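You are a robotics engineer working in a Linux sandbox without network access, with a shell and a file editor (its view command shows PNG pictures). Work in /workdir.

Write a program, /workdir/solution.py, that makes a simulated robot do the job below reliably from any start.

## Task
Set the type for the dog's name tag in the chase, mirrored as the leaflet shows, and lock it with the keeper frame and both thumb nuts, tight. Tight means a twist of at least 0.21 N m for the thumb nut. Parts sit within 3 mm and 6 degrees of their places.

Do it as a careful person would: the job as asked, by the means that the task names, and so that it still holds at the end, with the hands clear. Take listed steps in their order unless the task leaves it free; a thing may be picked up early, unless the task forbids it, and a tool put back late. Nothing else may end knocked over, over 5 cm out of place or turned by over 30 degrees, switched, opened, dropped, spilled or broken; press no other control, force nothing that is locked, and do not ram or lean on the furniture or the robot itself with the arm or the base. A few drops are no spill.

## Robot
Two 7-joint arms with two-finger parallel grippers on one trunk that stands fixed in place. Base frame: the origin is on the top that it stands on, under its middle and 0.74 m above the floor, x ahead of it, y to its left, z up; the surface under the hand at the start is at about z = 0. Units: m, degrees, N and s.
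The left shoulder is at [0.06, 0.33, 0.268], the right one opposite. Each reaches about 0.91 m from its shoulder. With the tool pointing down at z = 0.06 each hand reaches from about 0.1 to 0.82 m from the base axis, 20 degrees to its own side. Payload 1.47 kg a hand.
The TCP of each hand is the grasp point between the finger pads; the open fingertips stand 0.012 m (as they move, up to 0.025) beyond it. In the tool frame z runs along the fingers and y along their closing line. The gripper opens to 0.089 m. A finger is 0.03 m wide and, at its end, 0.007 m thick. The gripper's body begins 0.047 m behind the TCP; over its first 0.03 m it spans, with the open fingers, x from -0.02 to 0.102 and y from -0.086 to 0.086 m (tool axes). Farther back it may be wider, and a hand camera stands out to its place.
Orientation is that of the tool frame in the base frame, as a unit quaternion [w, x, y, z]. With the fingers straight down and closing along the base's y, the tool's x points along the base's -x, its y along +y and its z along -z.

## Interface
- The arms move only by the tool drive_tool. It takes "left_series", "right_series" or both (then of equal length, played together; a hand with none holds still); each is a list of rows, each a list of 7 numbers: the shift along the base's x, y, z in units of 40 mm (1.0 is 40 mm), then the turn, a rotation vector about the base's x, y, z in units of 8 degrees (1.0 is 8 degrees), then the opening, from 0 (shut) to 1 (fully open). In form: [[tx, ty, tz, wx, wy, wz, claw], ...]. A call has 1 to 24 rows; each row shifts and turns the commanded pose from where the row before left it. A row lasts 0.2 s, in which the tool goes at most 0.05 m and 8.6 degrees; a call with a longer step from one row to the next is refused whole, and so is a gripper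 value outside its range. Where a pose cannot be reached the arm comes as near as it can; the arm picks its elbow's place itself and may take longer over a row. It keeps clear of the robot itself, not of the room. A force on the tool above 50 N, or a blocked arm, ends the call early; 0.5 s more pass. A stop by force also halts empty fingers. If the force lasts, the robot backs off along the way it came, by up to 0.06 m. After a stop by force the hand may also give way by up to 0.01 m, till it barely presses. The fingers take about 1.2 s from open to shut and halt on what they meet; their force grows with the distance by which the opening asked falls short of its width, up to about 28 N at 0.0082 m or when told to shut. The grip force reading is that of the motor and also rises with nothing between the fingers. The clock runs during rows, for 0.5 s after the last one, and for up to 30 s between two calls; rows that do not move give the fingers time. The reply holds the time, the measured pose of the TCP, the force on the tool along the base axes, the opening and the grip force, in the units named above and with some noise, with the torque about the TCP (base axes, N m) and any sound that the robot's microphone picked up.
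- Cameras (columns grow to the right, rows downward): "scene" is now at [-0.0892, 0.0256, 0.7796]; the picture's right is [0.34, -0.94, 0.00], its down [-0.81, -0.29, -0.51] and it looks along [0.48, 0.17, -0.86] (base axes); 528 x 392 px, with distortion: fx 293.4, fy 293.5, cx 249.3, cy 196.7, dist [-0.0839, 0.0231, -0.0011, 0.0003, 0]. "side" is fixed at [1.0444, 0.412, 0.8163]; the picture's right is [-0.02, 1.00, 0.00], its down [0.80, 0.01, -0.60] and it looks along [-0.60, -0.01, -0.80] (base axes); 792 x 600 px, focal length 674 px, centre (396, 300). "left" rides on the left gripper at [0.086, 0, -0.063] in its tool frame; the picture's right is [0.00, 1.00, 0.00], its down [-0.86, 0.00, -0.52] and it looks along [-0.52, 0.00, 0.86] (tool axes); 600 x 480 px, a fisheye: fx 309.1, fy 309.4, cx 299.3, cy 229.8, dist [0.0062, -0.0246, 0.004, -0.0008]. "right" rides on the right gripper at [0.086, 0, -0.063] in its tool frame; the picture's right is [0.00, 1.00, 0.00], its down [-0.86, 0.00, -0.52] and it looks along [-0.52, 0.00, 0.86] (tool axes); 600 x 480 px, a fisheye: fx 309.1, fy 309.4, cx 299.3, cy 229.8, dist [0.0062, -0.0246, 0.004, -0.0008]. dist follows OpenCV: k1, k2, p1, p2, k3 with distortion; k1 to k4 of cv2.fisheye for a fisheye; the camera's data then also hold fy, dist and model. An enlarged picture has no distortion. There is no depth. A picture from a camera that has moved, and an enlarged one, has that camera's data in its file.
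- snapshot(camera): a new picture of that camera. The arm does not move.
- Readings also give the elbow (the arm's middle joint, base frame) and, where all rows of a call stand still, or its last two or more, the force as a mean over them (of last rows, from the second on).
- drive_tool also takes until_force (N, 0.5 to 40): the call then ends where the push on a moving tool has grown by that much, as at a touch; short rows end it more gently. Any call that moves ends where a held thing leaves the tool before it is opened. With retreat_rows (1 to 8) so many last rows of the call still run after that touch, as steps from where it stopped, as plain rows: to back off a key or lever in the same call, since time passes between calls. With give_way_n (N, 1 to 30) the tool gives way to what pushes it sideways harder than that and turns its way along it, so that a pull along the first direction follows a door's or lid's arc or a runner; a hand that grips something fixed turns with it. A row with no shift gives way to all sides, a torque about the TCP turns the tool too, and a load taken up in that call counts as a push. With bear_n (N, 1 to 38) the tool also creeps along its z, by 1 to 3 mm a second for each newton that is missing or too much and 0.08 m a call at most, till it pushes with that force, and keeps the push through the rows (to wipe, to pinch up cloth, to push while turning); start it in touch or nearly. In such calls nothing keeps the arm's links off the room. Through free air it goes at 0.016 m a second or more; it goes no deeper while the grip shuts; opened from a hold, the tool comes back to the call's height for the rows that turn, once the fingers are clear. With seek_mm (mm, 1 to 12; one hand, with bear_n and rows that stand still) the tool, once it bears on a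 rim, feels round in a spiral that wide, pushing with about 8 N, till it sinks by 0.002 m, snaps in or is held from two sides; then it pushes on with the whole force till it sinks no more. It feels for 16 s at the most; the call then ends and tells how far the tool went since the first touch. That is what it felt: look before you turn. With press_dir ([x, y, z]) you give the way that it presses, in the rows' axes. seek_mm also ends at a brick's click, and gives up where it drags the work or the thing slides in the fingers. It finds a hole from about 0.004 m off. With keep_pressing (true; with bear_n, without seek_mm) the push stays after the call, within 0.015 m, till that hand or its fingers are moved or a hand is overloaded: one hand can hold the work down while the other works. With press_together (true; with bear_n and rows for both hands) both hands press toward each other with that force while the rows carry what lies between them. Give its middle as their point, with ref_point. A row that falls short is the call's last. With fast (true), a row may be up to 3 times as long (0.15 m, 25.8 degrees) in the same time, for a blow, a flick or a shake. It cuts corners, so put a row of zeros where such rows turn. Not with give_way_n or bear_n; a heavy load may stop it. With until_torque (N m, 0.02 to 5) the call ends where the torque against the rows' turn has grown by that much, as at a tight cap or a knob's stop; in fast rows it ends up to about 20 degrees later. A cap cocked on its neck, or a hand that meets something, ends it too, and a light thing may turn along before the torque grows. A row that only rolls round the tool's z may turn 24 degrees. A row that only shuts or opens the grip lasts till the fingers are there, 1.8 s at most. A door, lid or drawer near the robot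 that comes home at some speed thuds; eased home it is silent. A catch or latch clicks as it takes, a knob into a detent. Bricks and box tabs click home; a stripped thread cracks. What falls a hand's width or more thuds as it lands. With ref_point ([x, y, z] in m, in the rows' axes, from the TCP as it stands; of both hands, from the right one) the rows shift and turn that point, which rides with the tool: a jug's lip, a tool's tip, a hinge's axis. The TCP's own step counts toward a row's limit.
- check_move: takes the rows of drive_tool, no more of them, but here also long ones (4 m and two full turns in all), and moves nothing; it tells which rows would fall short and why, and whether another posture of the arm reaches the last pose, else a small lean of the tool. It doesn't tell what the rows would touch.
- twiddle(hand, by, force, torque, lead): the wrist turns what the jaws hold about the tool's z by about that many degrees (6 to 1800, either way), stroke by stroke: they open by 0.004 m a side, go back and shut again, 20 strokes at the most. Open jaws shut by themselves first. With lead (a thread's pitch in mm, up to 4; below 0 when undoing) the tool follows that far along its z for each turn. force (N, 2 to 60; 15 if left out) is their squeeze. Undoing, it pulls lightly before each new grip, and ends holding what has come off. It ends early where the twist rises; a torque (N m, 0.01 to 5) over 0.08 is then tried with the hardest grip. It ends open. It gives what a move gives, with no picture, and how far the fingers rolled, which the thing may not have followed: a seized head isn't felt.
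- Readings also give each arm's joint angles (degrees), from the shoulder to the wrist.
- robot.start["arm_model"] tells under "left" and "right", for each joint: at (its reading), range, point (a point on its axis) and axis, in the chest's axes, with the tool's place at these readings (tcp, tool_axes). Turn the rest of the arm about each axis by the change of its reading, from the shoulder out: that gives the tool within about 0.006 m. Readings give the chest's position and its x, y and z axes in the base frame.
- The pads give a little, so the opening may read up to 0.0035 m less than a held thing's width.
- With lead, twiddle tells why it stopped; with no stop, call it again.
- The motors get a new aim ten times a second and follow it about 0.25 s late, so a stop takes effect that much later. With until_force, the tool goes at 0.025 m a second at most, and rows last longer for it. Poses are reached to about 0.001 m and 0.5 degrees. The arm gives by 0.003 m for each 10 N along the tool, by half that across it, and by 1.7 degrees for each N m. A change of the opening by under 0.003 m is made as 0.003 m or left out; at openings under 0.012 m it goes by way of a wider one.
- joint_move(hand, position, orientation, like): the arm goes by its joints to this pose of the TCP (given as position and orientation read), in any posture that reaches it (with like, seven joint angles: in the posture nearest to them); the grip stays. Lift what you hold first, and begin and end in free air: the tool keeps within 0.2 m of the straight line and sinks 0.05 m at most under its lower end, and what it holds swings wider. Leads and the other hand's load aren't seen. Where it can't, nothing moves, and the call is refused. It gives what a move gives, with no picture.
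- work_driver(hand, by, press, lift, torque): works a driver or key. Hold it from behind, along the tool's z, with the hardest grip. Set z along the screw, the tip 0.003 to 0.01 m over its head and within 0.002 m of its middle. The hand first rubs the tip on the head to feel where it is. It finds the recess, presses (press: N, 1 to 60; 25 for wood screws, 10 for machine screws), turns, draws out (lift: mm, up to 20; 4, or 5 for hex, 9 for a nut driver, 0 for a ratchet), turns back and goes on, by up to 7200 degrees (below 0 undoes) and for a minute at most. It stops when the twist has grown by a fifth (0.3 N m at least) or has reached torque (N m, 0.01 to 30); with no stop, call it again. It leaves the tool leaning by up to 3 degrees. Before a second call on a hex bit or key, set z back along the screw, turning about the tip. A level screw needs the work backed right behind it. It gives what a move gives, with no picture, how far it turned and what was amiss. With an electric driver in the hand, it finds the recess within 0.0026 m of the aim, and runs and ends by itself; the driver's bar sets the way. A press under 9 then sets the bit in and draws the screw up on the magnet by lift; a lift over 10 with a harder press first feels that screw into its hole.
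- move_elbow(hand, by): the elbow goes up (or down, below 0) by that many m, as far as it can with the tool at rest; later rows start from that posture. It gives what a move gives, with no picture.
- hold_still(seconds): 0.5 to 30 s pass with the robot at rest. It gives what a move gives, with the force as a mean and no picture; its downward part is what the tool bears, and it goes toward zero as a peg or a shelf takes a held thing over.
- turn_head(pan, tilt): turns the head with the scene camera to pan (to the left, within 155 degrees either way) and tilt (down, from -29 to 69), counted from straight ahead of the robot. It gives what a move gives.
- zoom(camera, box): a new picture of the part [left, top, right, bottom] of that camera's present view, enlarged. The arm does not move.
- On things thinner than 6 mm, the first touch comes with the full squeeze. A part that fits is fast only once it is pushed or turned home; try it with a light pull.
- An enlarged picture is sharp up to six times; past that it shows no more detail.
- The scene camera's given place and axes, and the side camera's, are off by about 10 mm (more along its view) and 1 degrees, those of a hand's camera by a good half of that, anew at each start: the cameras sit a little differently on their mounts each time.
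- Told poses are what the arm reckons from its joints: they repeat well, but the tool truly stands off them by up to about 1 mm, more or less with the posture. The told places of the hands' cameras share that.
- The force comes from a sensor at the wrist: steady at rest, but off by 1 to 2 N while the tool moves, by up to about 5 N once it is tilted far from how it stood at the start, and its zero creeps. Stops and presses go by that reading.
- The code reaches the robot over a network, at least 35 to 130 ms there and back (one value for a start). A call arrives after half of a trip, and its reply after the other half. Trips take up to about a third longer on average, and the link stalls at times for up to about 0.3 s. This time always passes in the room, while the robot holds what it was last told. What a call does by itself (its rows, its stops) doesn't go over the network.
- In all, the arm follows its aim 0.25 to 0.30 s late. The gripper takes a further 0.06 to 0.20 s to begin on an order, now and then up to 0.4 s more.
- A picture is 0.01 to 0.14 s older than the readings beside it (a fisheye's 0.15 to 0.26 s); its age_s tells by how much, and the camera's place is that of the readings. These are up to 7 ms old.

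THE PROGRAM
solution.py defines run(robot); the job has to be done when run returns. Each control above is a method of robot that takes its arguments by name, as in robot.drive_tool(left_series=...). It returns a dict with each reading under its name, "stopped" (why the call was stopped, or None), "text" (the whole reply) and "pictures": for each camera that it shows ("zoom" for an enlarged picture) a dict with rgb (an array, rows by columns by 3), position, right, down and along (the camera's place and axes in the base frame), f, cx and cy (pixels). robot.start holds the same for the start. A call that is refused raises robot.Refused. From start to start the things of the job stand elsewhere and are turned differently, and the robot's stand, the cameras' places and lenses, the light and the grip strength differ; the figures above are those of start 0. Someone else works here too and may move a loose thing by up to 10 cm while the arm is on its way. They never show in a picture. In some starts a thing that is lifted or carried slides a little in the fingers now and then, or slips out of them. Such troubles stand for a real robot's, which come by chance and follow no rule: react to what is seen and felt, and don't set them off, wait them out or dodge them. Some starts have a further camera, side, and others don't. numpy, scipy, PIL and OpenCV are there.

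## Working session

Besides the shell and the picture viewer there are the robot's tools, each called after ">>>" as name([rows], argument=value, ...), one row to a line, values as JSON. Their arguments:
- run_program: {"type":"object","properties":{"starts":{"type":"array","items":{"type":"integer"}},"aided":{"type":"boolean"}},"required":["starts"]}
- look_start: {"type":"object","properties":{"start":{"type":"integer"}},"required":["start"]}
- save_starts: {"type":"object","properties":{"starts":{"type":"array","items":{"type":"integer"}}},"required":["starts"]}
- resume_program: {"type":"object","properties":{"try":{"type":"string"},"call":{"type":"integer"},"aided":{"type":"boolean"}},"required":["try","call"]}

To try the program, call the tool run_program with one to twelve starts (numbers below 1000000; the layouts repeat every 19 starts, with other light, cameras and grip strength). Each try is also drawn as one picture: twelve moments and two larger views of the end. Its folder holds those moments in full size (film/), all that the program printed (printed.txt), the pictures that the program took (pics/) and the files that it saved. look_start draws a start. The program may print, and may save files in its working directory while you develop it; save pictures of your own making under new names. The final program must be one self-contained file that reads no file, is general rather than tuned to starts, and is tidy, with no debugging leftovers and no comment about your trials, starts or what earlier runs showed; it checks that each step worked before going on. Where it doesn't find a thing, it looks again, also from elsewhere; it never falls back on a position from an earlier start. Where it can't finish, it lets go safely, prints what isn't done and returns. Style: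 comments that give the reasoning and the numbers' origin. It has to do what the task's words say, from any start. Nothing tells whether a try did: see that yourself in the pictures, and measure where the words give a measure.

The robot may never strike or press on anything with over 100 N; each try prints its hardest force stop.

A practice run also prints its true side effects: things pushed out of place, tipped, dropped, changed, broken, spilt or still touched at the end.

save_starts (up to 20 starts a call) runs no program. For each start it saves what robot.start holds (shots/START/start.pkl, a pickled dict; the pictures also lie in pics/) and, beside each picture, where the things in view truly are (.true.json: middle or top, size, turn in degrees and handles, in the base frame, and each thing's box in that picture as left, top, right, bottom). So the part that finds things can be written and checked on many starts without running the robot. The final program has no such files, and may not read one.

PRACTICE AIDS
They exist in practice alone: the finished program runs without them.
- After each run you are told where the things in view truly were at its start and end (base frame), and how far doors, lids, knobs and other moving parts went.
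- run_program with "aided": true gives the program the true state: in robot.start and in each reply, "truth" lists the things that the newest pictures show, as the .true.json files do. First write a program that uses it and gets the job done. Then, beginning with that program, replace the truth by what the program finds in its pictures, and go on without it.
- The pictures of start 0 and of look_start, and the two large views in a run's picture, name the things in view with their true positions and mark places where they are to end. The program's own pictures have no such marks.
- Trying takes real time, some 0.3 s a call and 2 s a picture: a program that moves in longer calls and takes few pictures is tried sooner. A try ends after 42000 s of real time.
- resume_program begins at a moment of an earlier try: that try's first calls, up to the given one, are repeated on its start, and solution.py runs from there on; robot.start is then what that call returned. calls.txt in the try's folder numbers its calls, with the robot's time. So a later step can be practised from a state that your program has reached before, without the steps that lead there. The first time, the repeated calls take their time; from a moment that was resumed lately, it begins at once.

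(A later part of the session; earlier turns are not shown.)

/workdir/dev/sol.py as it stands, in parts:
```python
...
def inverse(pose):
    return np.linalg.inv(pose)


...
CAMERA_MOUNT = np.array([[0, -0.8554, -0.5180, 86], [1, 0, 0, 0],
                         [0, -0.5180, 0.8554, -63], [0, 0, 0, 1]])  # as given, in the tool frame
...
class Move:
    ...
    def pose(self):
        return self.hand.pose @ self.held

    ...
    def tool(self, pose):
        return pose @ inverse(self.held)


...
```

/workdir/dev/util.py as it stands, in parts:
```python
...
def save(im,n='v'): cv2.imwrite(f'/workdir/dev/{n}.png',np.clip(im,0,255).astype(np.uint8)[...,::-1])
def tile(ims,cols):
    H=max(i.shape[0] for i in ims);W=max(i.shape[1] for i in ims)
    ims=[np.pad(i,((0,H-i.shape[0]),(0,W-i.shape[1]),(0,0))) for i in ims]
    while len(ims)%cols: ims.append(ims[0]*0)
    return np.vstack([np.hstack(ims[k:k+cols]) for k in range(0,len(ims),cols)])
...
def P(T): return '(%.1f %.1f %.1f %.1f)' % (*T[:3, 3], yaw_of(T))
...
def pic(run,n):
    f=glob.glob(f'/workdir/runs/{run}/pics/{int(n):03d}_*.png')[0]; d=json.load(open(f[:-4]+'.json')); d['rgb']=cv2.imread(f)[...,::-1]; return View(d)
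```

>>> run_program(starts=[84,92,93,94,95,96,97,98,99,100,101,102])

```text
start 84: the program ran to its end; ended at 926 s after 609 calls; force stops 0; side effects: none; picture: runs/052_start84/film.png
truly, at the start (base frame, m): paw block middle [0.061, -0.1, 0.018], turned 136.0 degrees; letter m block middle [0.471, -0.316, 0.018], turned -125.0 degrees; letter a block middle [0.381, -0.006, 0.018], turned -33.0 degrees; letter p block middle [0.288, 0.078, 0.018], turned 27.0 degrees; letter l block middle [0.405, -0.133, 0.018], turned 19.0 degrees; letter e block middle [0.127, -0.062, 0.018], turned -10.0 degrees; bone block middle [0.292, -0.299, 0.018], turned 176.0 degrees; keeper frame middle [0.663, -0.277, 0.016], turned -49.0 degrees; thumb nut middle [0.436, -0.464, 0.007], turned 62.0 degrees; thumb nut middle [0.433, -0.052, 0.007], turned 46.0 degrees; leaflet middle [0.599, 0.016, 0.133], turned -48.0 degrees; letter t block middle [0.17, 0.081, 0.018], turned -43.0 degrees
truly, at the end (base frame, m): paw block middle [0.359, -0.243, 0.03], turned -45.0 degrees; letter m block middle [0.343, -0.227, 0.03], turned -45.0 degrees; letter a block middle [0.329, -0.213, 0.03], turned -45.0 degrees; letter p block middle [0.316, -0.2, 0.03], turned -45.0 degrees; letter l block middle [0.305, -0.189, 0.03], turned -45.0 degrees; letter e block middle [0.295, -0.179, 0.03], turned -45.0 degrees; bone block middle [0.28, -0.165, 0.03], turned 135.0 degrees; keeper frame middle [0.32, -0.204, 0.026], turned 135.0 degrees; thumb nut middle [0.39, -0.274, 0.037], turned 144.0 degrees; thumb nut middle [0.249, -0.133, 0.037], turned -103.0 degrees
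E: stopped in row 6 (left hand): the held thing left the tool; the commanded pose is now the measured one
A: stopped (right hand): the held thing left the tool; the commanded pose is now the measured one
nut: the nut is not seen clearly where it was
Done: the type is set and locked, and both nuts are tight.

start 92: the program ran to its end; ended at 5742 s after 3689 calls; force stops 0; side effects: none; picture: runs/052_start92/film.png
truly, at the start (base frame, m): paw block middle [0.334, -0.08, 0.018], turned -127.0 degrees; letter m block middle [0.188, 0.018, 0.018], turned 21.0 degrees; letter a block middle [0.235, -0.062, 0.018], turned 70.0 degrees; letter p block middle [-0.028, 0.112, 0.018], turned -116.0 degrees; letter l block middle [0.296, -0.144, 0.018], turned 33.0 degrees; letter e block middle [0.005, -0.173, 0.018], turned 108.0 degrees; bone block middle [0.12, 0.03, 0.018], turned -150.0 degrees; keeper frame middle [0.561, -0.331, 0.016], turned -53.0 degrees; thumb nut middle [0.427, -0.139, 0.007], turned -132.0 degrees; thumb nut middle [0.404, -0.234, 0.007], turned -164.0 degrees; leaflet middle [0.492, 0.054, 0.133], turned -39.0 degrees; frame rest middle [0.561, -0.331, 0.006], turned -53.0 degrees; letter t block middle [0.099, 0.081, 0.018], turned -43.0 degrees; leather name tag middle [0.178, 0.235, 0.002], turned -39.0 degrees
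truly, at the end (base frame, m): paw block middle [0.288, -0.243, 0.03], turned -45.0 degrees; letter m block middle [0.273, -0.228, 0.03], turned -45.0 degrees; letter a block middle [0.259, -0.214, 0.03], turned -45.0 degrees; letter p block middle [0.246, -0.201, 0.03], turned -45.0 degrees; letter l block middle [0.235, -0.19, 0.03], turned -45.0 degrees; letter e block middle [0.225, -0.179, 0.03], turned -45.0 degrees; bone block middle [0.211, -0.165, 0.03], turned 135.0 degrees; keeper frame middle [0.249, -0.204, 0.026], turned 135.0 degrees; thumb nut middle [0.179, -0.133, 0.037], turned 176.0 degrees; thumb nut middle [0.072, 0.253, 0.014], turned -37.0 degrees
bone: stopped (right hand): the held thing left the tool; the commanded pose is now the measured one
paw: stopped in row 5 (left hand): the held thing left the tool; the commanded pose is now the measured one
nut: stopped (left hand): the held thing left the tool; the commanded pose is now the measured one
nut: the nut did not come up with the fingers
nut: the nut did not come up with the fingers
Not done: the nut is not in its place

start 93: the program ran to its end; ended at 662 s after 497 calls; force stops 0; side effects: none; picture: runs/052_start93/film.png
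truly, at the start (base frame, m): paw block middle [0.222, -0.175, 0.018], turned 34.0 degrees; letter m block middle [0.395, -0.338, 0.018], turned -167.0 degrees; letter a block middle [0.129, -0.116, 0.018], turned -49.0 degrees; letter p block middle [0.285, -0.077, 0.018], turned 86.0 degrees; letter l block middle [0.182, -0.021, 0.018], turned 1.0 degrees; letter e block middle [0.148, 0.144, 0.018], turned 74.0 degrees; bone block middle [0.15, 0.025, 0.018], turned -91.0 degrees; keeper frame middle [0.609, -0.402, 0.016], turned -57.0 degrees; thumb nut middle [0.49, -0.288, 0.007], turned -134.0 degrees; thumb nut middle [0.28, -0.28, 0.007], turned 62.0 degrees; leaflet middle [0.524, 0.021, 0.133], turned -38.0 degrees; frame rest middle [0.609, -0.402, 0.006], turned -57.0 degrees
truly, at the end (base frame, m): paw block middle [0.359, -0.243, 0.03], turned -45.0 degrees; letter m block middle [0.344, -0.227, 0.03], turned -45.0 degrees; letter a block middle [0.329, -0.213, 0.03], turned -45.0 degrees; letter p block middle [0.317, -0.2, 0.03], turned -45.0 degrees; letter l block middle [0.306, -0.189, 0.03], turned -45.0 degrees; letter e block middle [0.295, -0.179, 0.03], turned -45.0 degrees; bone block middle [0.281, -0.164, 0.03], turned -45.0 degrees; keeper frame middle [0.32, -0.204, 0.026], turned 135.0 degrees; thumb nut middle [0.39, -0.274, 0.037], turned -153.0 degrees; thumb nut middle [0.249, -0.133, 0.037], turned 50.0 degrees
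Done: the type is set and locked, and both nuts are tight.

start 94: the program ran to its end; ended at 666 s after 513 calls; force stops 0; side effects: none; picture: runs/052_start94/film.png
truly, at the start (base frame, m): paw block middle [0.386, -0.064, 0.018], turned 118.0 degrees; letter m block middle [0.314, -0.011, 0.018], turned 133.0 degrees; letter a block middle [0.204, -0.04, 0.018], turned 107.0 degrees; letter p block middle [0.096, 0.035, 0.018], turned 179.0 degrees; letter l block middle [0.271, -0.06, 0.018], turned 116.0 degrees; letter e block middle [0.328, -0.081, 0.018], turned -121.0 degrees; bone block middle [0.447, -0.199, 0.018], turned 167.0 degrees; keeper frame middle [0.632, -0.35, 0.016], turned -46.0 degrees; thumb nut middle [0.407, -0.438, 0.007], turned -51.0 degrees; thumb nut middle [0.489, -0.317, 0.007], turned -1.0 degrees; leaflet middle [0.533, 0.036, 0.133], turned -58.0 degrees; letter t block middle [0.17, 0.081, 0.018], turned -43.0 degrees; frame rest middle [0.632, -0.35, 0.006], turned -46.0 degrees; leather name tag middle [0.249, 0.235, 0.002], turned -39.0 degrees
truly, at the end (base frame, m): paw block middle [0.359, -0.243, 0.03], turned -45.0 degrees; letter m block middle [0.343, -0.227, 0.03], turned -45.0 degrees; letter a block middle [0.329, -0.213, 0.03], turned -45.0 degrees; letter p block middle [0.316, -0.2, 0.03], turned -45.0 degrees; letter l block middle [0.305, -0.189, 0.03], turned -45.0 degrees; letter e block middle [0.295, -0.179, 0.03], turned -45.0 degrees; bone block middle [0.281, -0.165, 0.03], turned -45.0 degrees; keeper frame middle [0.32, -0.203, 0.026], turned 135.0 degrees; thumb nut middle [0.39, -0.274, 0.037], turned -107.0 degrees; thumb nut middle [0.249, -0.133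, 0.037], turned 167.0 degrees
Done: the type is set and locked, and both nuts are tight.

start 95: the program ran to its end; ended at 804 s after 564 calls; force stops 0; side effects: none; picture: runs/052_start95/film.png
truly, at the start (base frame, m): paw block middle [0.753, 0.35, 0.018], turned 110.0 degrees; letter m block middle [0.779, 0.409, 0.018], turned 174.0 degrees; letter a block middle [0.565, 0.561, 0.018], turned 38.0 degrees; letter p block middle [0.698, 0.575, 0.018], turned 64.0 degrees; letter l block middle [0.384, 0.133, 0.018], turned 118.0 degrees; letter e block middle [0.527, 0.322, 0.018], turned -17.0 degrees; bone block middle [0.503, 0.364, 0.018], turned 32.0 degrees; keeper frame middle [0.227, -0.079, 0.016], turned -139.0 degrees; thumb nut middle [0.517, 0.222, 0.007], turned 59.0 degrees; thumb nut middle [0.099, 0.073, 0.007], turned 13.0 degrees; leaflet middle [0.575, 0.018, 0.133], turned -138.0 degrees; frame rest middle [0.227, -0.079, 0.006], turned -139.0 degrees
truly, at the end (base frame, m): paw block middle [0.324, 0.207, 0.03], turned -135.0 degrees; letter m block middle [0.339, 0.222, 0.03], turned -135.0 degrees; letter a block middle [0.353, 0.237, 0.03], turned -135.0 degrees; letter p block middle [0.365, 0.249, 0.03], turned -135.0 degrees; letter l block middle [0.376, 0.26, 0.03], turned -135.0 degrees; letter e block middle [0.387, 0.271, 0.03], turned -135.0 degrees; bone block middle [0.401, 0.285, 0.03], turned 45.0 degrees; keeper frame middle [0.362, 0.247, 0.026], turned 45.0 degrees; thumb nut middle [0.432, 0.316, 0.037], turned 50.0 degrees; thumb nut middle [0.292, 0.176, 0.037], turned 149.0 degrees
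nut: the nut is not seen clearly where it was
Done: the type is set and locked, and both nuts are tight.

start 96: the program ran to its end; ended at 1298 s after 1028 calls; force stops 0; side effects: none; picture: runs/052_start96/film.png
truly, at the start (base frame, m): paw block middle [0.343, -0.068, 0.018], turned -165.0 degrees; letter m block middle [0.046, -0.074, 0.018], turned -105.0 degrees; letter a block middle [0.193, 0.033, 0.018], turned -21.0 degrees; letter p block middle [-0.071, 0.071, 0.018], turned 97.0 degrees; letter l block middle [0.102, -0.215, 0.018], turned -108.0 degrees; letter e block middle [-0.002, 0.091, 0.018], turned -114.0 degrees; bone block middle [0.158, -0.255, 0.018], turned 29.0 degrees; keeper frame middle [0.527, -0.348, 0.016], turned -37.0 degrees; thumb nut middle [0.317, -0.126, 0.007], turned -177.0 degrees; thumb nut middle [0.427, -0.187, 0.007], turned 126.0 degrees; leaflet middle [0.532, -0.02, 0.133], turned -43.0 degrees; frame rest middle [0.527, -0.348, 0.006], turned -37.0 degrees; letter t block middle [0.099, 0.081, 0.018], turned -43.0 degrees
truly, at the end (base frame, m): paw block middle [0.288, -0.243, 0.03], turned -45.0 degrees; letter m block middle [0.272, -0.227, 0.03], turned -45.0 degrees; letter a block middle [0.258, -0.213, 0.03], turned -45.0 degrees; letter p block middle [0.246, -0.2, 0.03], turned -45.0 degrees; letter l block middle [0.235, -0.189, 0.03], turned -45.0 degrees; letter e block middle [0.224, -0.179, 0.03], turned -45.0 degrees; bone block middle [0.21, -0.164, 0.03], turned -45.0 degrees; keeper frame middle [0.249, -0.204, 0.026], turned -45.0 degrees; thumb nut middle [0.179, -0.133, 0.037], turned 172.0 degrees; thumb nut middle [0.319, -0.274, 0.037], turned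 110.0 degrees
keeper: the keeper does not go into its place
keeper: the keeper does not go into its place
keeper: the keeper does not go into its place
keeper: the keeper does not go into its place
keeper: the keeper does not go into its place
keeper: the keeper does not go into its place
Done: the type is set and locked, and both nuts are tight.

start 97: the program ran to its end; ended at 950 s after 657 calls; force stops 0; side effects: none; picture: runs/052_start97/film.png
truly, at the start (base frame, m): paw block middle [0.608, 0.45, 0.018], turned 44.0 degrees; letter m block middle [0.469, 0.378, 0.018], turned 20.0 degrees; letter a block middle [0.522, 0.549, 0.018], turned 103.0 degrees; letter p block middle [0.365, 0.155, 0.018], turned 59.0 degrees; letter l block middle [0.603, 0.275, 0.018], turned -110.0 degrees; letter e block middle [0.268, 0.402, 0.018], turned -133.0 degrees; bone block middle [0.292, 0.079, 0.018], turned 5.0 degrees; keeper frame middle [0.15, -0.037, 0.016], turned -126.0 degrees; thumb nut middle [0.422, 0.198, 0.007], turned 115.0 degrees; thumb nut middle [0.167, 0.29, 0.007], turned 58.0 degrees; leaflet middle [0.589, -0.005, 0.133], turned -124.0 degrees; letter t block middle [0.646, 0.396, 0.018], turned -133.0 degrees; frame rest middle [0.15, -0.037, 0.006], turned -126.0 degrees
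truly, at the end (base frame, m): paw block middle [0.323, 0.207, 0.03], turned -135.0 degrees; letter m block middle [0.339, 0.222, 0.03], turned -135.0 degrees; letter a block middle [0.353, 0.237, 0.03], turned -135.0 degrees; letter p block middle [0.365, 0.25, 0.03], turned -135.0 degrees; letter l block middle [0.376, 0.26, 0.03], turned -135.0 degrees; letter e block middle [0.387, 0.271, 0.03], turned -135.0 degrees; bone block middle [0.401, 0.285, 0.03], turned -135.0 degrees; keeper frame middle [0.362, 0.246, 0.026], turned -135.0 degrees; thumb nut middle [0.432, 0.316, 0.037], turned 113.0 degrees; thumb nut middle [0.292, 0.176, 0.037], turned -69.0 degrees
P: stopped (left hand): the held thing left the tool; the commanded pose is now the measured one
P: stopped in row 5 (left hand): the held thing left the tool; the commanded pose is now the measured one
Done: the type is set and locked, and both nuts are tight.

start 98: the program ran to its end; ended at 997 s after 608 calls; force stops 0; side effects: none; picture: runs/052_start98/film.png
truly, at the start (base frame, m): paw block middle [0.453, 0.1, 0.018], turned -123.0 degrees; letter m block middle [0.511, 0.527, 0.018], turned 106.0 degrees; letter a block middle [0.346, 0.352, 0.018], turned -105.0 degrees; letter p block middle [0.434, 0.191, 0.018], turned 139.0 degrees; letter l block middle [0.74, 0.354, 0.018], turned 35.0 degrees; letter e block middle [0.486, 0.453, 0.018], turned 141.0 degrees; bone block middle [0.561, 0.325, 0.018], turned 9.0 degrees; keeper frame middle [0.286, 0.075, 0.016], turned -147.0 degrees; thumb nut middle [0.334, -0.09, 0.007], turned 101.0 degrees; thumb nut middle [0.074, -0.046, 0.007], turned -141.0 degrees; frame rest middle [0.286, 0.075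, 0.006], turned -147.0 degrees; leaflet middle [0.629, 0.022, 0.133], turned -136.0 degrees; letter t block middle [0.646, 0.396, 0.018], turned -133.0 degrees
truly, at the end (base frame, m): paw block middle [0.322, 0.206, 0.03], turned -135.0 degrees; letter m block middle [0.338, 0.223, 0.03], turned -135.0 degrees; letter a block middle [0.353, 0.237, 0.03], turned -135.0 degrees; letter p block middle [0.366, 0.249, 0.03], turned -135.0 degrees; letter l block middle [0.377, 0.26, 0.03], turned -135.0 degrees; letter e block middle [0.387, 0.271, 0.03], turned -135.0 degrees; bone block middle [0.401, 0.285, 0.03], turned -135.0 degrees; keeper frame middle [0.362, 0.246, 0.026], turned -135.0 degrees; thumb nut middle [0.432, 0.316, 0.037], turned -80.0 degrees; thumb nut middle [0.292, 0.176, 0.037], turned -82.0 degrees
nut: the nut is not seen clearly where it was
Done: the type is set and locked, and both nuts are tight.

start 99: the program ran to its end; ended at 637 s after 477 calls; force stops 0; side effects: none; picture: runs/052_start99/film.png
truly, at the start (base frame, m): paw block middle [0.255, -0.001, 0.018], turned 0.0 degrees; letter m block middle [0.208, -0.162, 0.018], turned 60.0 degrees; letter a block middle [0.322, 0.06, 0.018], turned -34.0 degrees; letter p block middle [0.373, 0.035, 0.018], turned -141.0 degrees; letter l block middle [0.429, 0.017, 0.018], turned -108.0 degrees; letter e block middle [0.416, -0.159, 0.018], turned -50.0 degrees; bone block middle [0.325, 0.003, 0.018], turned 98.0 degrees; keeper frame middle [0.814, -0.008, 0.016], turned -34.0 degrees; thumb nut middle [0.727, -0.191, 0.007], turned -145.0 degrees; thumb nut middle [0.49, 0.039, 0.007], turned -136.0 degrees; letter t block middle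 [0.213, 0.027, 0.018], turned 2.0 degrees; leaflet middle [0.623, 0.222, 0.133], turned -1.0 degrees; leather name tag middle [0.16, 0.192, 0.002], turned 6.0 degrees
truly, at the end (base frame, m): paw block middle [0.576, -0.068, 0.03], turned 0.0 degrees; letter m block middle [0.553, -0.068, 0.03], turned 0.0 degrees; letter a block middle [0.533, -0.068, 0.03], turned 0.0 degrees; letter p block middle [0.515, -0.068, 0.03], turned 0.0 degrees; letter l block middle [0.5, -0.068, 0.03], turned 0.0 degrees; letter e block middle [0.485, -0.068, 0.03], turned 0.0 degrees; bone block middle [0.465, -0.068, 0.03], turned -180.0 degrees; keeper frame middle [0.521, -0.068, 0.026], turned 0.0 degrees; thumb nut middle [0.62, -0.068, 0.037], turned -157.0 degrees; thumb nut middle [0.42, -0.068, 0.037], turned -142.0 degrees
Done: the type is set and locked, and both nuts are tight.

start 100: the program ran to its end; ended at 778 s after 545 calls; force stops 0; side effects: none; picture: runs/052_start100/film.png
truly, at the start (base frame, m): paw block middle [0.267, 0.142, 0.018], turned -173.0 degrees; letter m block middle [0.285, -0.127, 0.018], turned 57.0 degrees; letter a block middle [0.147, -0.002, 0.018], turned 133.0 degrees; letter p block middle [0.141, 0.176, 0.018], turned 168.0 degrees; letter l block middle [0.177, -0.228, 0.018], turned 146.0 degrees; letter e block middle [0.079, -0.231, 0.018], turned -45.0 degrees; bone block middle [0.023, 0.14, 0.018], turned 49.0 degrees; keeper frame middle [0.524, -0.397, 0.016], turned -37.0 degrees; thumb nut middle [0.293, -0.346, 0.007], turned -172.0 degrees; thumb nut middle [0.413, -0.195, 0.007], turned 116.0 degrees; leaflet middle [0.518, 0.004, 0.133], turned -28.0 degrees; frame rest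 middle [0.524, -0.397, 0.006], turned -37.0 degrees
truly, at the end (base frame, m): paw block middle [0.289, -0.243, 0.03], turned -45.0 degrees; letter m block middle [0.273, -0.227, 0.03], turned -45.0 degrees; letter a block middle [0.258, -0.213, 0.03], turned -45.0 degrees; letter p block middle [0.245, -0.2, 0.03], turned -45.0 degrees; letter l block middle [0.235, -0.189, 0.03], turned -45.0 degrees; letter e block middle [0.224, -0.179, 0.03], turned -45.0 degrees; bone block middle [0.21, -0.164, 0.03], turned 135.0 degrees; keeper frame middle [0.249, -0.204, 0.026], turned 135.0 degrees; thumb nut middle [0.179, -0.133, 0.037], turned -42.0 degrees; thumb nut middle [0.319, -0.274, 0.037], turned 100.0 degrees
Done: the type is set and locked, and both nuts are tight.

start 101: the program ran to its end; ended at 743 s after 556 calls; force stops 0; side effects: none; picture: runs/052_start101/film.png
truly, at the start (base frame, m): paw block middle [0.226, 0.144, 0.018], turned -105.0 degrees; letter m block middle [0.153, -0.134, 0.018], turned -171.0 degrees; letter a block middle [0.358, -0.114, 0.018], turned -57.0 degrees; letter p block middle [-0.033, 0.112, 0.018], turned 100.0 degrees; letter l block middle [0.246, 0.025, 0.018], turned -64.0 degrees; letter e block middle [0.167, 0.001, 0.018], turned 145.0 degrees; bone block middle [0.118, 0.195, 0.018], turned 55.0 degrees; keeper frame middle [0.634, -0.378, 0.016], turned -62.0 degrees; thumb nut middle [0.448, -0.321, 0.007], turned -131.0 degrees; thumb nut middle [0.422, -0.193, 0.007], turned 179.0 degrees; leaflet middle [0.595, -0.009, 0.133], turned -33.0 degrees; frame rest middle [0.634, -0.378, 0.006], turned -62.0 degrees
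truly, at the end (base frame, m): paw block middle [0.359, -0.243, 0.03], turned -45.0 degrees; letter m block middle [0.343, -0.227, 0.03], turned -45.0 degrees; letter a block middle [0.329, -0.213, 0.03], turned -45.0 degrees; letter p block middle [0.316, -0.2, 0.03], turned -45.0 degrees; letter l block middle [0.305, -0.189, 0.03], turned -45.0 degrees; letter e block middle [0.295, -0.179, 0.03], turned -45.0 degrees; bone block middle [0.281, -0.164, 0.03], turned 135.0 degrees; keeper frame middle [0.32, -0.204, 0.026], turned 135.0 degrees; thumb nut middle [0.39, -0.274, 0.037], turned -149.0 degrees; thumb nut middle [0.249, -0.133, 0.037], turned 170.0 degrees
E: stopped in row 7 (right hand): the held thing left the tool; the commanded pose is now the measured one
L: stopped (right hand): the held thing left the tool; the commanded pose is now the measured one
Done: the type is set and locked, and both nuts are tight.

start 102: the program ran to its end; ended at 744 s after 586 calls; force stops 0; side effects: none; picture: runs/052_start102/film.png
truly, at the start (base frame, m): paw block middle [0.579, 0.386, 0.018], turned 86.0 degrees; letter m block middle [0.688, 0.42, 0.018], turned 173.0 degrees; letter a block middle [0.579, 0.558, 0.018], turned 157.0 degrees; letter p block middle [0.535, 0.298, 0.018], turned -107.0 degrees; letter l block middle [0.513, 0.376, 0.018], turned -139.0 degrees; letter e block middle [0.484, 0.241, 0.018], turned 137.0 degrees; bone block middle [0.473, 0.501, 0.018], turned 42.0 degrees; keeper frame middle [0.17, -0.021, 0.016], turned -145.0 degrees; thumb nut middle [0.507, 0.108, 0.007], turned 25.0 degrees; thumb nut middle [0.269, -0.1, 0.007], turned -119.0 degrees; leaflet middle [0.59, -0.026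, 0.133], turned -133.0 degrees; frame rest middle [0.17, -0.021, 0.006], turned -145.0 degrees; letter t block middle [0.646, 0.396, 0.018], turned -133.0 degrees
truly, at the end (base frame, m): paw block middle [0.323, 0.207, 0.03], turned -135.0 degrees; letter m block middle [0.338, 0.223, 0.03], turned -135.0 degrees; letter a block middle [0.353, 0.236, 0.03], turned -135.0 degrees; letter p block middle [0.365, 0.249, 0.03], turned -135.0 degrees; letter l block middle [0.376, 0.26, 0.03], turned -135.0 degrees; letter e block middle [0.387, 0.271, 0.03], turned -135.0 degrees; bone block middle [0.401, 0.285, 0.03], turned -135.0 degrees; keeper frame middle [0.362, 0.246, 0.026], turned -135.0 degrees; thumb nut middle [0.432, 0.316, 0.037], turned -19.0 degrees; thumb nut middle [0.292, 0.176, 0.037], turned -44.0 degrees
L: stopped in row 4 (left hand): the held thing left the tool; the commanded pose is now the measured one
keeper: stopped in row 6 (left hand): the held thing left the tool; the commanded pose is now the measured one
Done: the type is set and locked, and both nuts are tight.
```

```bash
cd /workdir; python3 - <<'E'
import re
L=[l.split() for l in open('/workdir/runs/052_start96/calls.txt')]
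print(' '.join(f"{l[0]}:{l[3][:2]}" for l in L[335:480]))
E
ls runs/052_start96/pics | grep png | sort -n | sed -n '160,260p' | tr '\n' ' '; grep -h -A12 "keeper left\|keeper right" runs/047_start7[79]/say.txt | cut -c1-150
```

```text
336:zo 337:ch 338:dr 339:zo 340:dr 341:dr 342:zo 343:dr 344:jo 345:dr 346:zo 347:sn 348:dr 349:zo 350:sn 351:dr 352:zo 353:dr 354:zo 355:dr 356:dr 357:dr 358:zo 359:dr 360:jo 361:jo 362:dr 363:sn 364:zo 365:ch 366:dr 367:zo 368:dr 369:dr 370:zo 371:dr 372:jo 373:dr 374:zo 375:sn 376:dr 377:zo 378:sn 379:dr 380:zo 381:dr 382:zo 383:dr 384:dr 385:zo 386:dr 387:jo 388:jo 389:jo 390:dr 391:sn 392:sn 393:ch 394:dr 395:sn 396:dr 397:dr 398:sn 399:dr 400:jo 401:jo 402:dr 403:dr 404:dr 405:dr 406:dr 407:dr 408:jo 409:jo 410:jo 411:dr 412:sn 413:sn 414:ch 415:dr 416:sn 417:dr 418:dr 419:sn 420:dr 421:jo 422:dr 423:sn 424:sn 425:dr 426:sn 427:sn 428:dr 429:sn 430:dr 431:sn 432:dr 433:dr 434:sn 435:dr 436:sn 437:dr 438:dr 439:sn 440:dr 441:sn 442:dr 443:dr 444:sn 445:dr 446:sn 447:dr 448:dr 449:sn 450:dr 451:sn 452:dr 453:dr 454:sn 455:dr 456:sn 457:dr 458:dr 459:dr 460:jo 461:jo 462:dr 463:dr 464:dr 465:dr 466:dr 467:jo 468:dr 469:dr 470:zo 471:zo 472:zo 473:zo 474:zo 475:zo 476:zo 477:dr 478:jo 479:dr 480:sn
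330_zoom.png 331_left.png 333_zoom.png 334_left.png 336_zoom.png 338_zoom.png 343_zoom.png 348_left.png 349_zoom.png 353_zoom.png 356_zoom.png 373_right.png 374_zoom.png 377_zoom.png 380_zoom.png 384_zoom.png 385_right.png 387_zoom.png 388_right.png 391_zoom.png 393_zoom.png 397_zoom.png 402_left.png 403_zoom.png 407_zoom.png 410_zoom.png 414_zoom.png 415_left.png 417_zoom.png 418_left.png 420_zoom.png 422_zoom.png 425_zoom.png 432_right.png 433_right.png 436_right.png 439_right.png 455_left.png 456_left.png 459_left.png 462_left.png 466_left.png 467_left.png 469_left.png 470_left.png 472_left.png 474_left.png 477_left.png 480_left.png 483_left.png 485_left.png 488_left.png 490_left.png 493_left.png 495_left.png 498_left.png 500_left.png 515_zoom.png 516_zoom.png 517_zoom.png 518_zoom.png 519_zoom.png 520_zoom.png 521_zoom.png 525_left.png 526_left.png 529_left.png 532_left.png 538_left.png 539_left.png 541_left.png 542_left.png 544_left.png 546_left.png 549_left.png 551_left.png 553_left.png 556_left.png 558_left.png 561_left.png 563_left.png 566_left.png 568_left.png 572_left.png 574_left.png 588_zoom.png 589_zoom.png 590_zoom.png 591_zoom.png 592_zoom.png 593_zoom.png 594_zoom.png 599_left.png 600_left.png 603_left.png 606_left.png 611_left.png 612_left.png 614_left.png 615_left.png 617_left.png [390 451s L98] keeper right [ 0.    0.   24.59  0.   -0.   -1.   50.  ] 0 False (249.0 29.9 0.0 75.1) [0. 0. 1.]
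[392 461s L99]   at grasp (525.4 -349.0 11.1 142.9) (526.2 -348.8 11.8 142.9) 0.86
[395 464s L100]   gripped 49.9 (0.5 0.1 0.8 -0.1) 0.89
[401 479s L100]   down True [-0.07  0.31  0.26] [ 0.6 -0.1 -1.6]
[403 482s L100] ADV 7  
[411 492s L102] keeper left [ 0.    0.   24.59  0.   -0.   -1.   50.  ] 33 True (249.6 -203.4 21.6 -44.9) [0. 0. 1.]
[413 499s L103]   at grasp (249.3 31.0 -0.4 75.7) (249.2 30.5 -0.7 75.8) 0.9
[416 502s L104]   gripped 49.9 (-0.1 -0.1 -0.7 -0.1) 0.87
[419 508s L104]   STOP joint_move stopped (left hand): the held thing left the tool; the commanded pose is now the measured one
[419 508s L104]   TROUBLE stopped (left hand): the held thing left the tool; the commanded pose is now the measured one
[419 508s L104] ADV 7  
[420 510s L104]   recover 0.0 (279.1 -166.5 111.9 -37.0)
[430 528s L107]   votes [ 285.48 -155.94    6.  ] 0.17450302696947104
[442 545s L113]   ways [0.9 0.9]
[442 545s L113]   suspect [ 285.48 -155.94    6.  ] [ 290.47 -158.08    4.2 ] [0.05 0.05 1.  ] [ 290.41 -158.32    3.16] [0.01 0.01 1.  ] 712 0.93 0.9
[442 545s L113]   ways [0.9 0.9]
[442 545s L113]   suspect [ 285.48 -155.94    6.  ] [ 291.23 -158.14    7.15] [ 0.09  0.09 -0.99] [ 290.41 -158.32    3.15] [-0.01 -0.01 -1.  ] 712 0.
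[442 545s L113]   ways [0.5 0.5]
--
[457 577s L122] keeper left [40.   18.4  27.45  0.   -0.   -1.   13.2 ] 57 False (207.7 45.1 0.0 -44.9) [0. 0. 1.]
[459 598s L123]   at grasp (290.9 -158.4 -0.4 -45.2) (290.9 -158.1 -0.2 -45.3) 0.91
[462 601s L124]   gripped 13.100000000000001 (-0.0 0.2 -0.1 -0.0) 0.92
[467 611s L124]   down True [-0.11 -0.66 -0.23] [ 0.5  0.5 -0.5]
[469 614s L124] ADV 7  
[475 618s L126] keeper left [ 0.    0.   24.59  0.   -0.   -1.   50.  ] 26 True (249.6 -203.4 21.6 -44.9) [0. 0. 1.]
[477 625s L127]   at grasp (207.7 43.6 -0.0 -44.6) (206.8 44.8 0.1 -44.5) 0.97
[480 628s L128]   gripped 49.9 (-0.4 -0.0 -0.4 -0.1) 0.96
[484 633s L129]   tracked [ 0.04  0.17 -0.17  0.   -0.34 -0.01] 0.89
[485 633s L130]   chase (249.7 -203.6 22.3 -45.1)
[487 636s L131]   tracked [ 0.05  0.12 -0.12  0.   -0.35  0.  ] 0.92
[488 636s L132]   chase (249.5 -203.7 21.7 -45.1)
[490 639s L133]   tracked [ 0.   -0.01 -0.58  0.   -0.03 -0.  ] 0.94
[492 643s L134]   tracked [ 0.    0.01 -0.27 -0.   -0.02  0.02] 0.97
[492 643s L134]   in True (0.4 -0.6 0.5 -0.1) [0.32 2.54 3.1 ]
[495 646s L135]   set (1.1 -0.6 0.5 -0.1) 0.74
[495 646s L135] ADV 8  
[501 651s L137] nut left [ 0.    0.   27.76  0.   -0.   -1.   28.  ] 15 True (178.9 -133.0 29.6 -44.9) [0. 0. 1.]
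--
[313 318s L82] keeper left [-50.     0.    24.59   0.    -0.    -1.    50.  ] 15 False (283.9 323.4 0.0 -134.8) [0. 0. 1.]
[315 327s L83]   at grasp (285.8 76.4 11.6 33.0) (286.3 76.4 12.0 33.0) 0.92
[318 330s L84]   gripped 49.9 (-0.0 -0.0 0.0 -0.2) 0.91
[323 344s L84]   down True [ 1.05 -0.22  0.46] [-0.3 -0.5  0.5]
[325 348s L84] ADV 7  
[333 360s L86] keeper right [ 0.    0.   24.59  0.   -0.   -1.   50.  ] 26 True (361.9 245.9 21.9 -134.8) [0. 0. 1.]
[335 367s L87]   at grasp (285.7 323.1 0.2 -135.1) (286.0 323.4 0.5 -135.1) 0.91
[338 371s L88]   gripped 49.9 (0.5 0.1 0.3 -0.1) 0.91
[342 375s L89]   tracked [ 0.02 -0.01  0.02 -0.   -0.19 -0.04] 0.81
[343 375s L90]   chase (362.3 245.0 22.0 -135.3)
[345 378s L91]   tracked [ 0.04 -0.03  0.03 -0.   -0.28 -0.03] 0.81
[346 378s L92]   chase (362.4 245.2 21.9 -135.3)
[348 381s L93]   tracked [ 0.    0.02  0.01  0.   -0.02  0.02] 0.89
[350 385s L94]   tracked [ 0.04  0.02 -0.17 -0.   -0.28 -0.02] 0.81
[350 385s L94]   in True (-0.3 -0.1 0.6 -0.1) [-0.9 -0.1 -2. ]
[353 389s L95]   set (0.1 0.3 1.1 -0.1) 0.75
[353 389s L95] ADV 8  
[360 399s L97] nut left [ 0.    0.   27.76  0.   -0.   -1.   28.  ] 23 True (432.2 316.7 29.9 85.2) [0. 0. 1.]
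```

View /workdir/runs/052_start92/film.png

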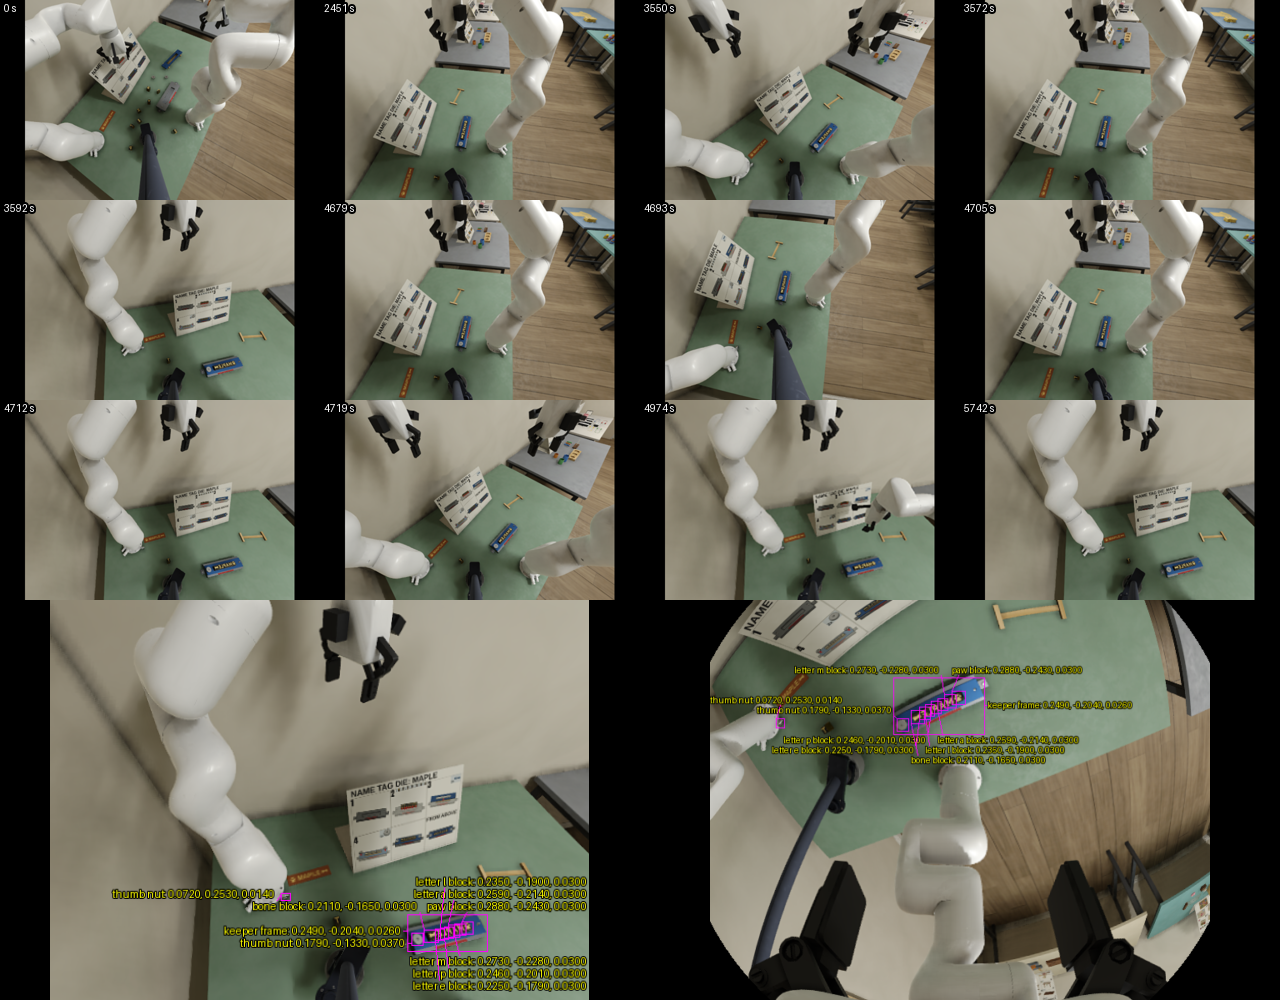

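```bash
cd /workdir/dev && python3 - <<'E'
from util import *
run='052_start96'; ims=[]
for n in (462,470,472,474,477,480,485,490,495):
    v=pic(run,n); tool=v.pose@inverse(CAMERA_MOUNT); print(n,P(tool),tool[:3,2])
    ims.append(v.rgb)
save(tile(ims,3))
E
ls ../runs/052_start96/pics | grep png | sort -n | sed -n '260,400p' | tr '\n' ' '
```

```text
462 (247.5 25.2 24.9 -104.6) [ 0. -0. -1.]
470 (281.7 -174.3 78.1 -45.2) [-0.    0.01 -1.  ]
472 (249.0 -204.6 76.6 -45.2) [ 0.01  0.   -1.  ]
474 (249.5 -205.5 69.5 -45.0) [ 0.01 -0.   -1.  ]
477 (249.3 -205.4 77.4 -45.4) [-0.    0.01 -1.  ]
480 (250.3 -206.2 69.5 -45.4) [ 0.01 -0.   -1.  ]
485 (249.3 -205.2 69.8 -45.4) [-0.    0.01 -1.  ]
490 (251.7 -206.7 66.1 -45.4) [-0.    0.01 -1.  ]
495 (250.8 -207.1 65.8 -45.1) [ 0. -0. -1.]
617_left.png 619_left.png 622_left.png 624_left.png 627_left.png 629_left.png 633_left.png 635_left.png 638_left.png 640_left.png 643_left.png 645_left.png 659_zoom.png 661_zoom.png 662_zoom.png 663_zoom.png 664_zoom.png 665_zoom.png 666_zoom.png 670_left.png 671_left.png 674_left.png 677_left.png 682_left.png 683_left.png 685_left.png 686_left.png 688_left.png 690_left.png 693_left.png 695_left.png 698_left.png 701_left.png 704_left.png 706_left.png 709_left.png 711_left.png 714_left.png 716_left.png 730_zoom.png 731_zoom.png 732_zoom.png 733_zoom.png 734_zoom.png 735_zoom.png 736_zoom.png 741_left.png 742_left.png 745_left.png 748_left.png 753_left.png 754_left.png 756_left.png 757_left.png 759_left.png 761_left.png 763_left.png 766_left.png 768_left.png 771_left.png 773_left.png 776_left.png 778_left.png 781_left.png 784_left.png 787_left.png 789_left.png 803_zoom.png 804_zoom.png 805_zoom.png 806_zoom.png 807_zoom.png 808_zoom.png 809_zoom.png 813_left.png 814_left.png 817_left.png 820_left.png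 826_left.png 827_left.png 829_left.png 830_left.png 832_left.png 834_left.png 837_left.png 839_left.png 842_left.png 844_left.png 847_left.png 849_left.png 852_left.png 854_left.png 857_left.png 859_left.png 874_zoom.png 875_zoom.png 876_zoom.png 877_zoom.png 878_zoom.png 879_zoom.png 880_zoom.png 884_left.png 885_left.png 888_left.png 891_left.png 896_left.png 897_left.png 899_left.png 900_left.png 902_left.png 904_left.png 907_left.png 909_left.png 912_left.png 915_left.png 918_left.png 920_left.png 923_left.png 925_left.png 928_left.png 930_left.png 933_left.png 937_left.png 938_zoom.png 941_zoom.png 944_zoom.png 949_zoom.png 951_zoom.png 953_zoom.png 955_zoom.png 960_zoom.png 965_zoom.png 970_zoom.png 975_zoom.png 980_zoom.png 986_zoom.png 991_zoom.png 996_zoom.png 1000_zoom.png 1004_zoom.png 1008_zoom.png 
```

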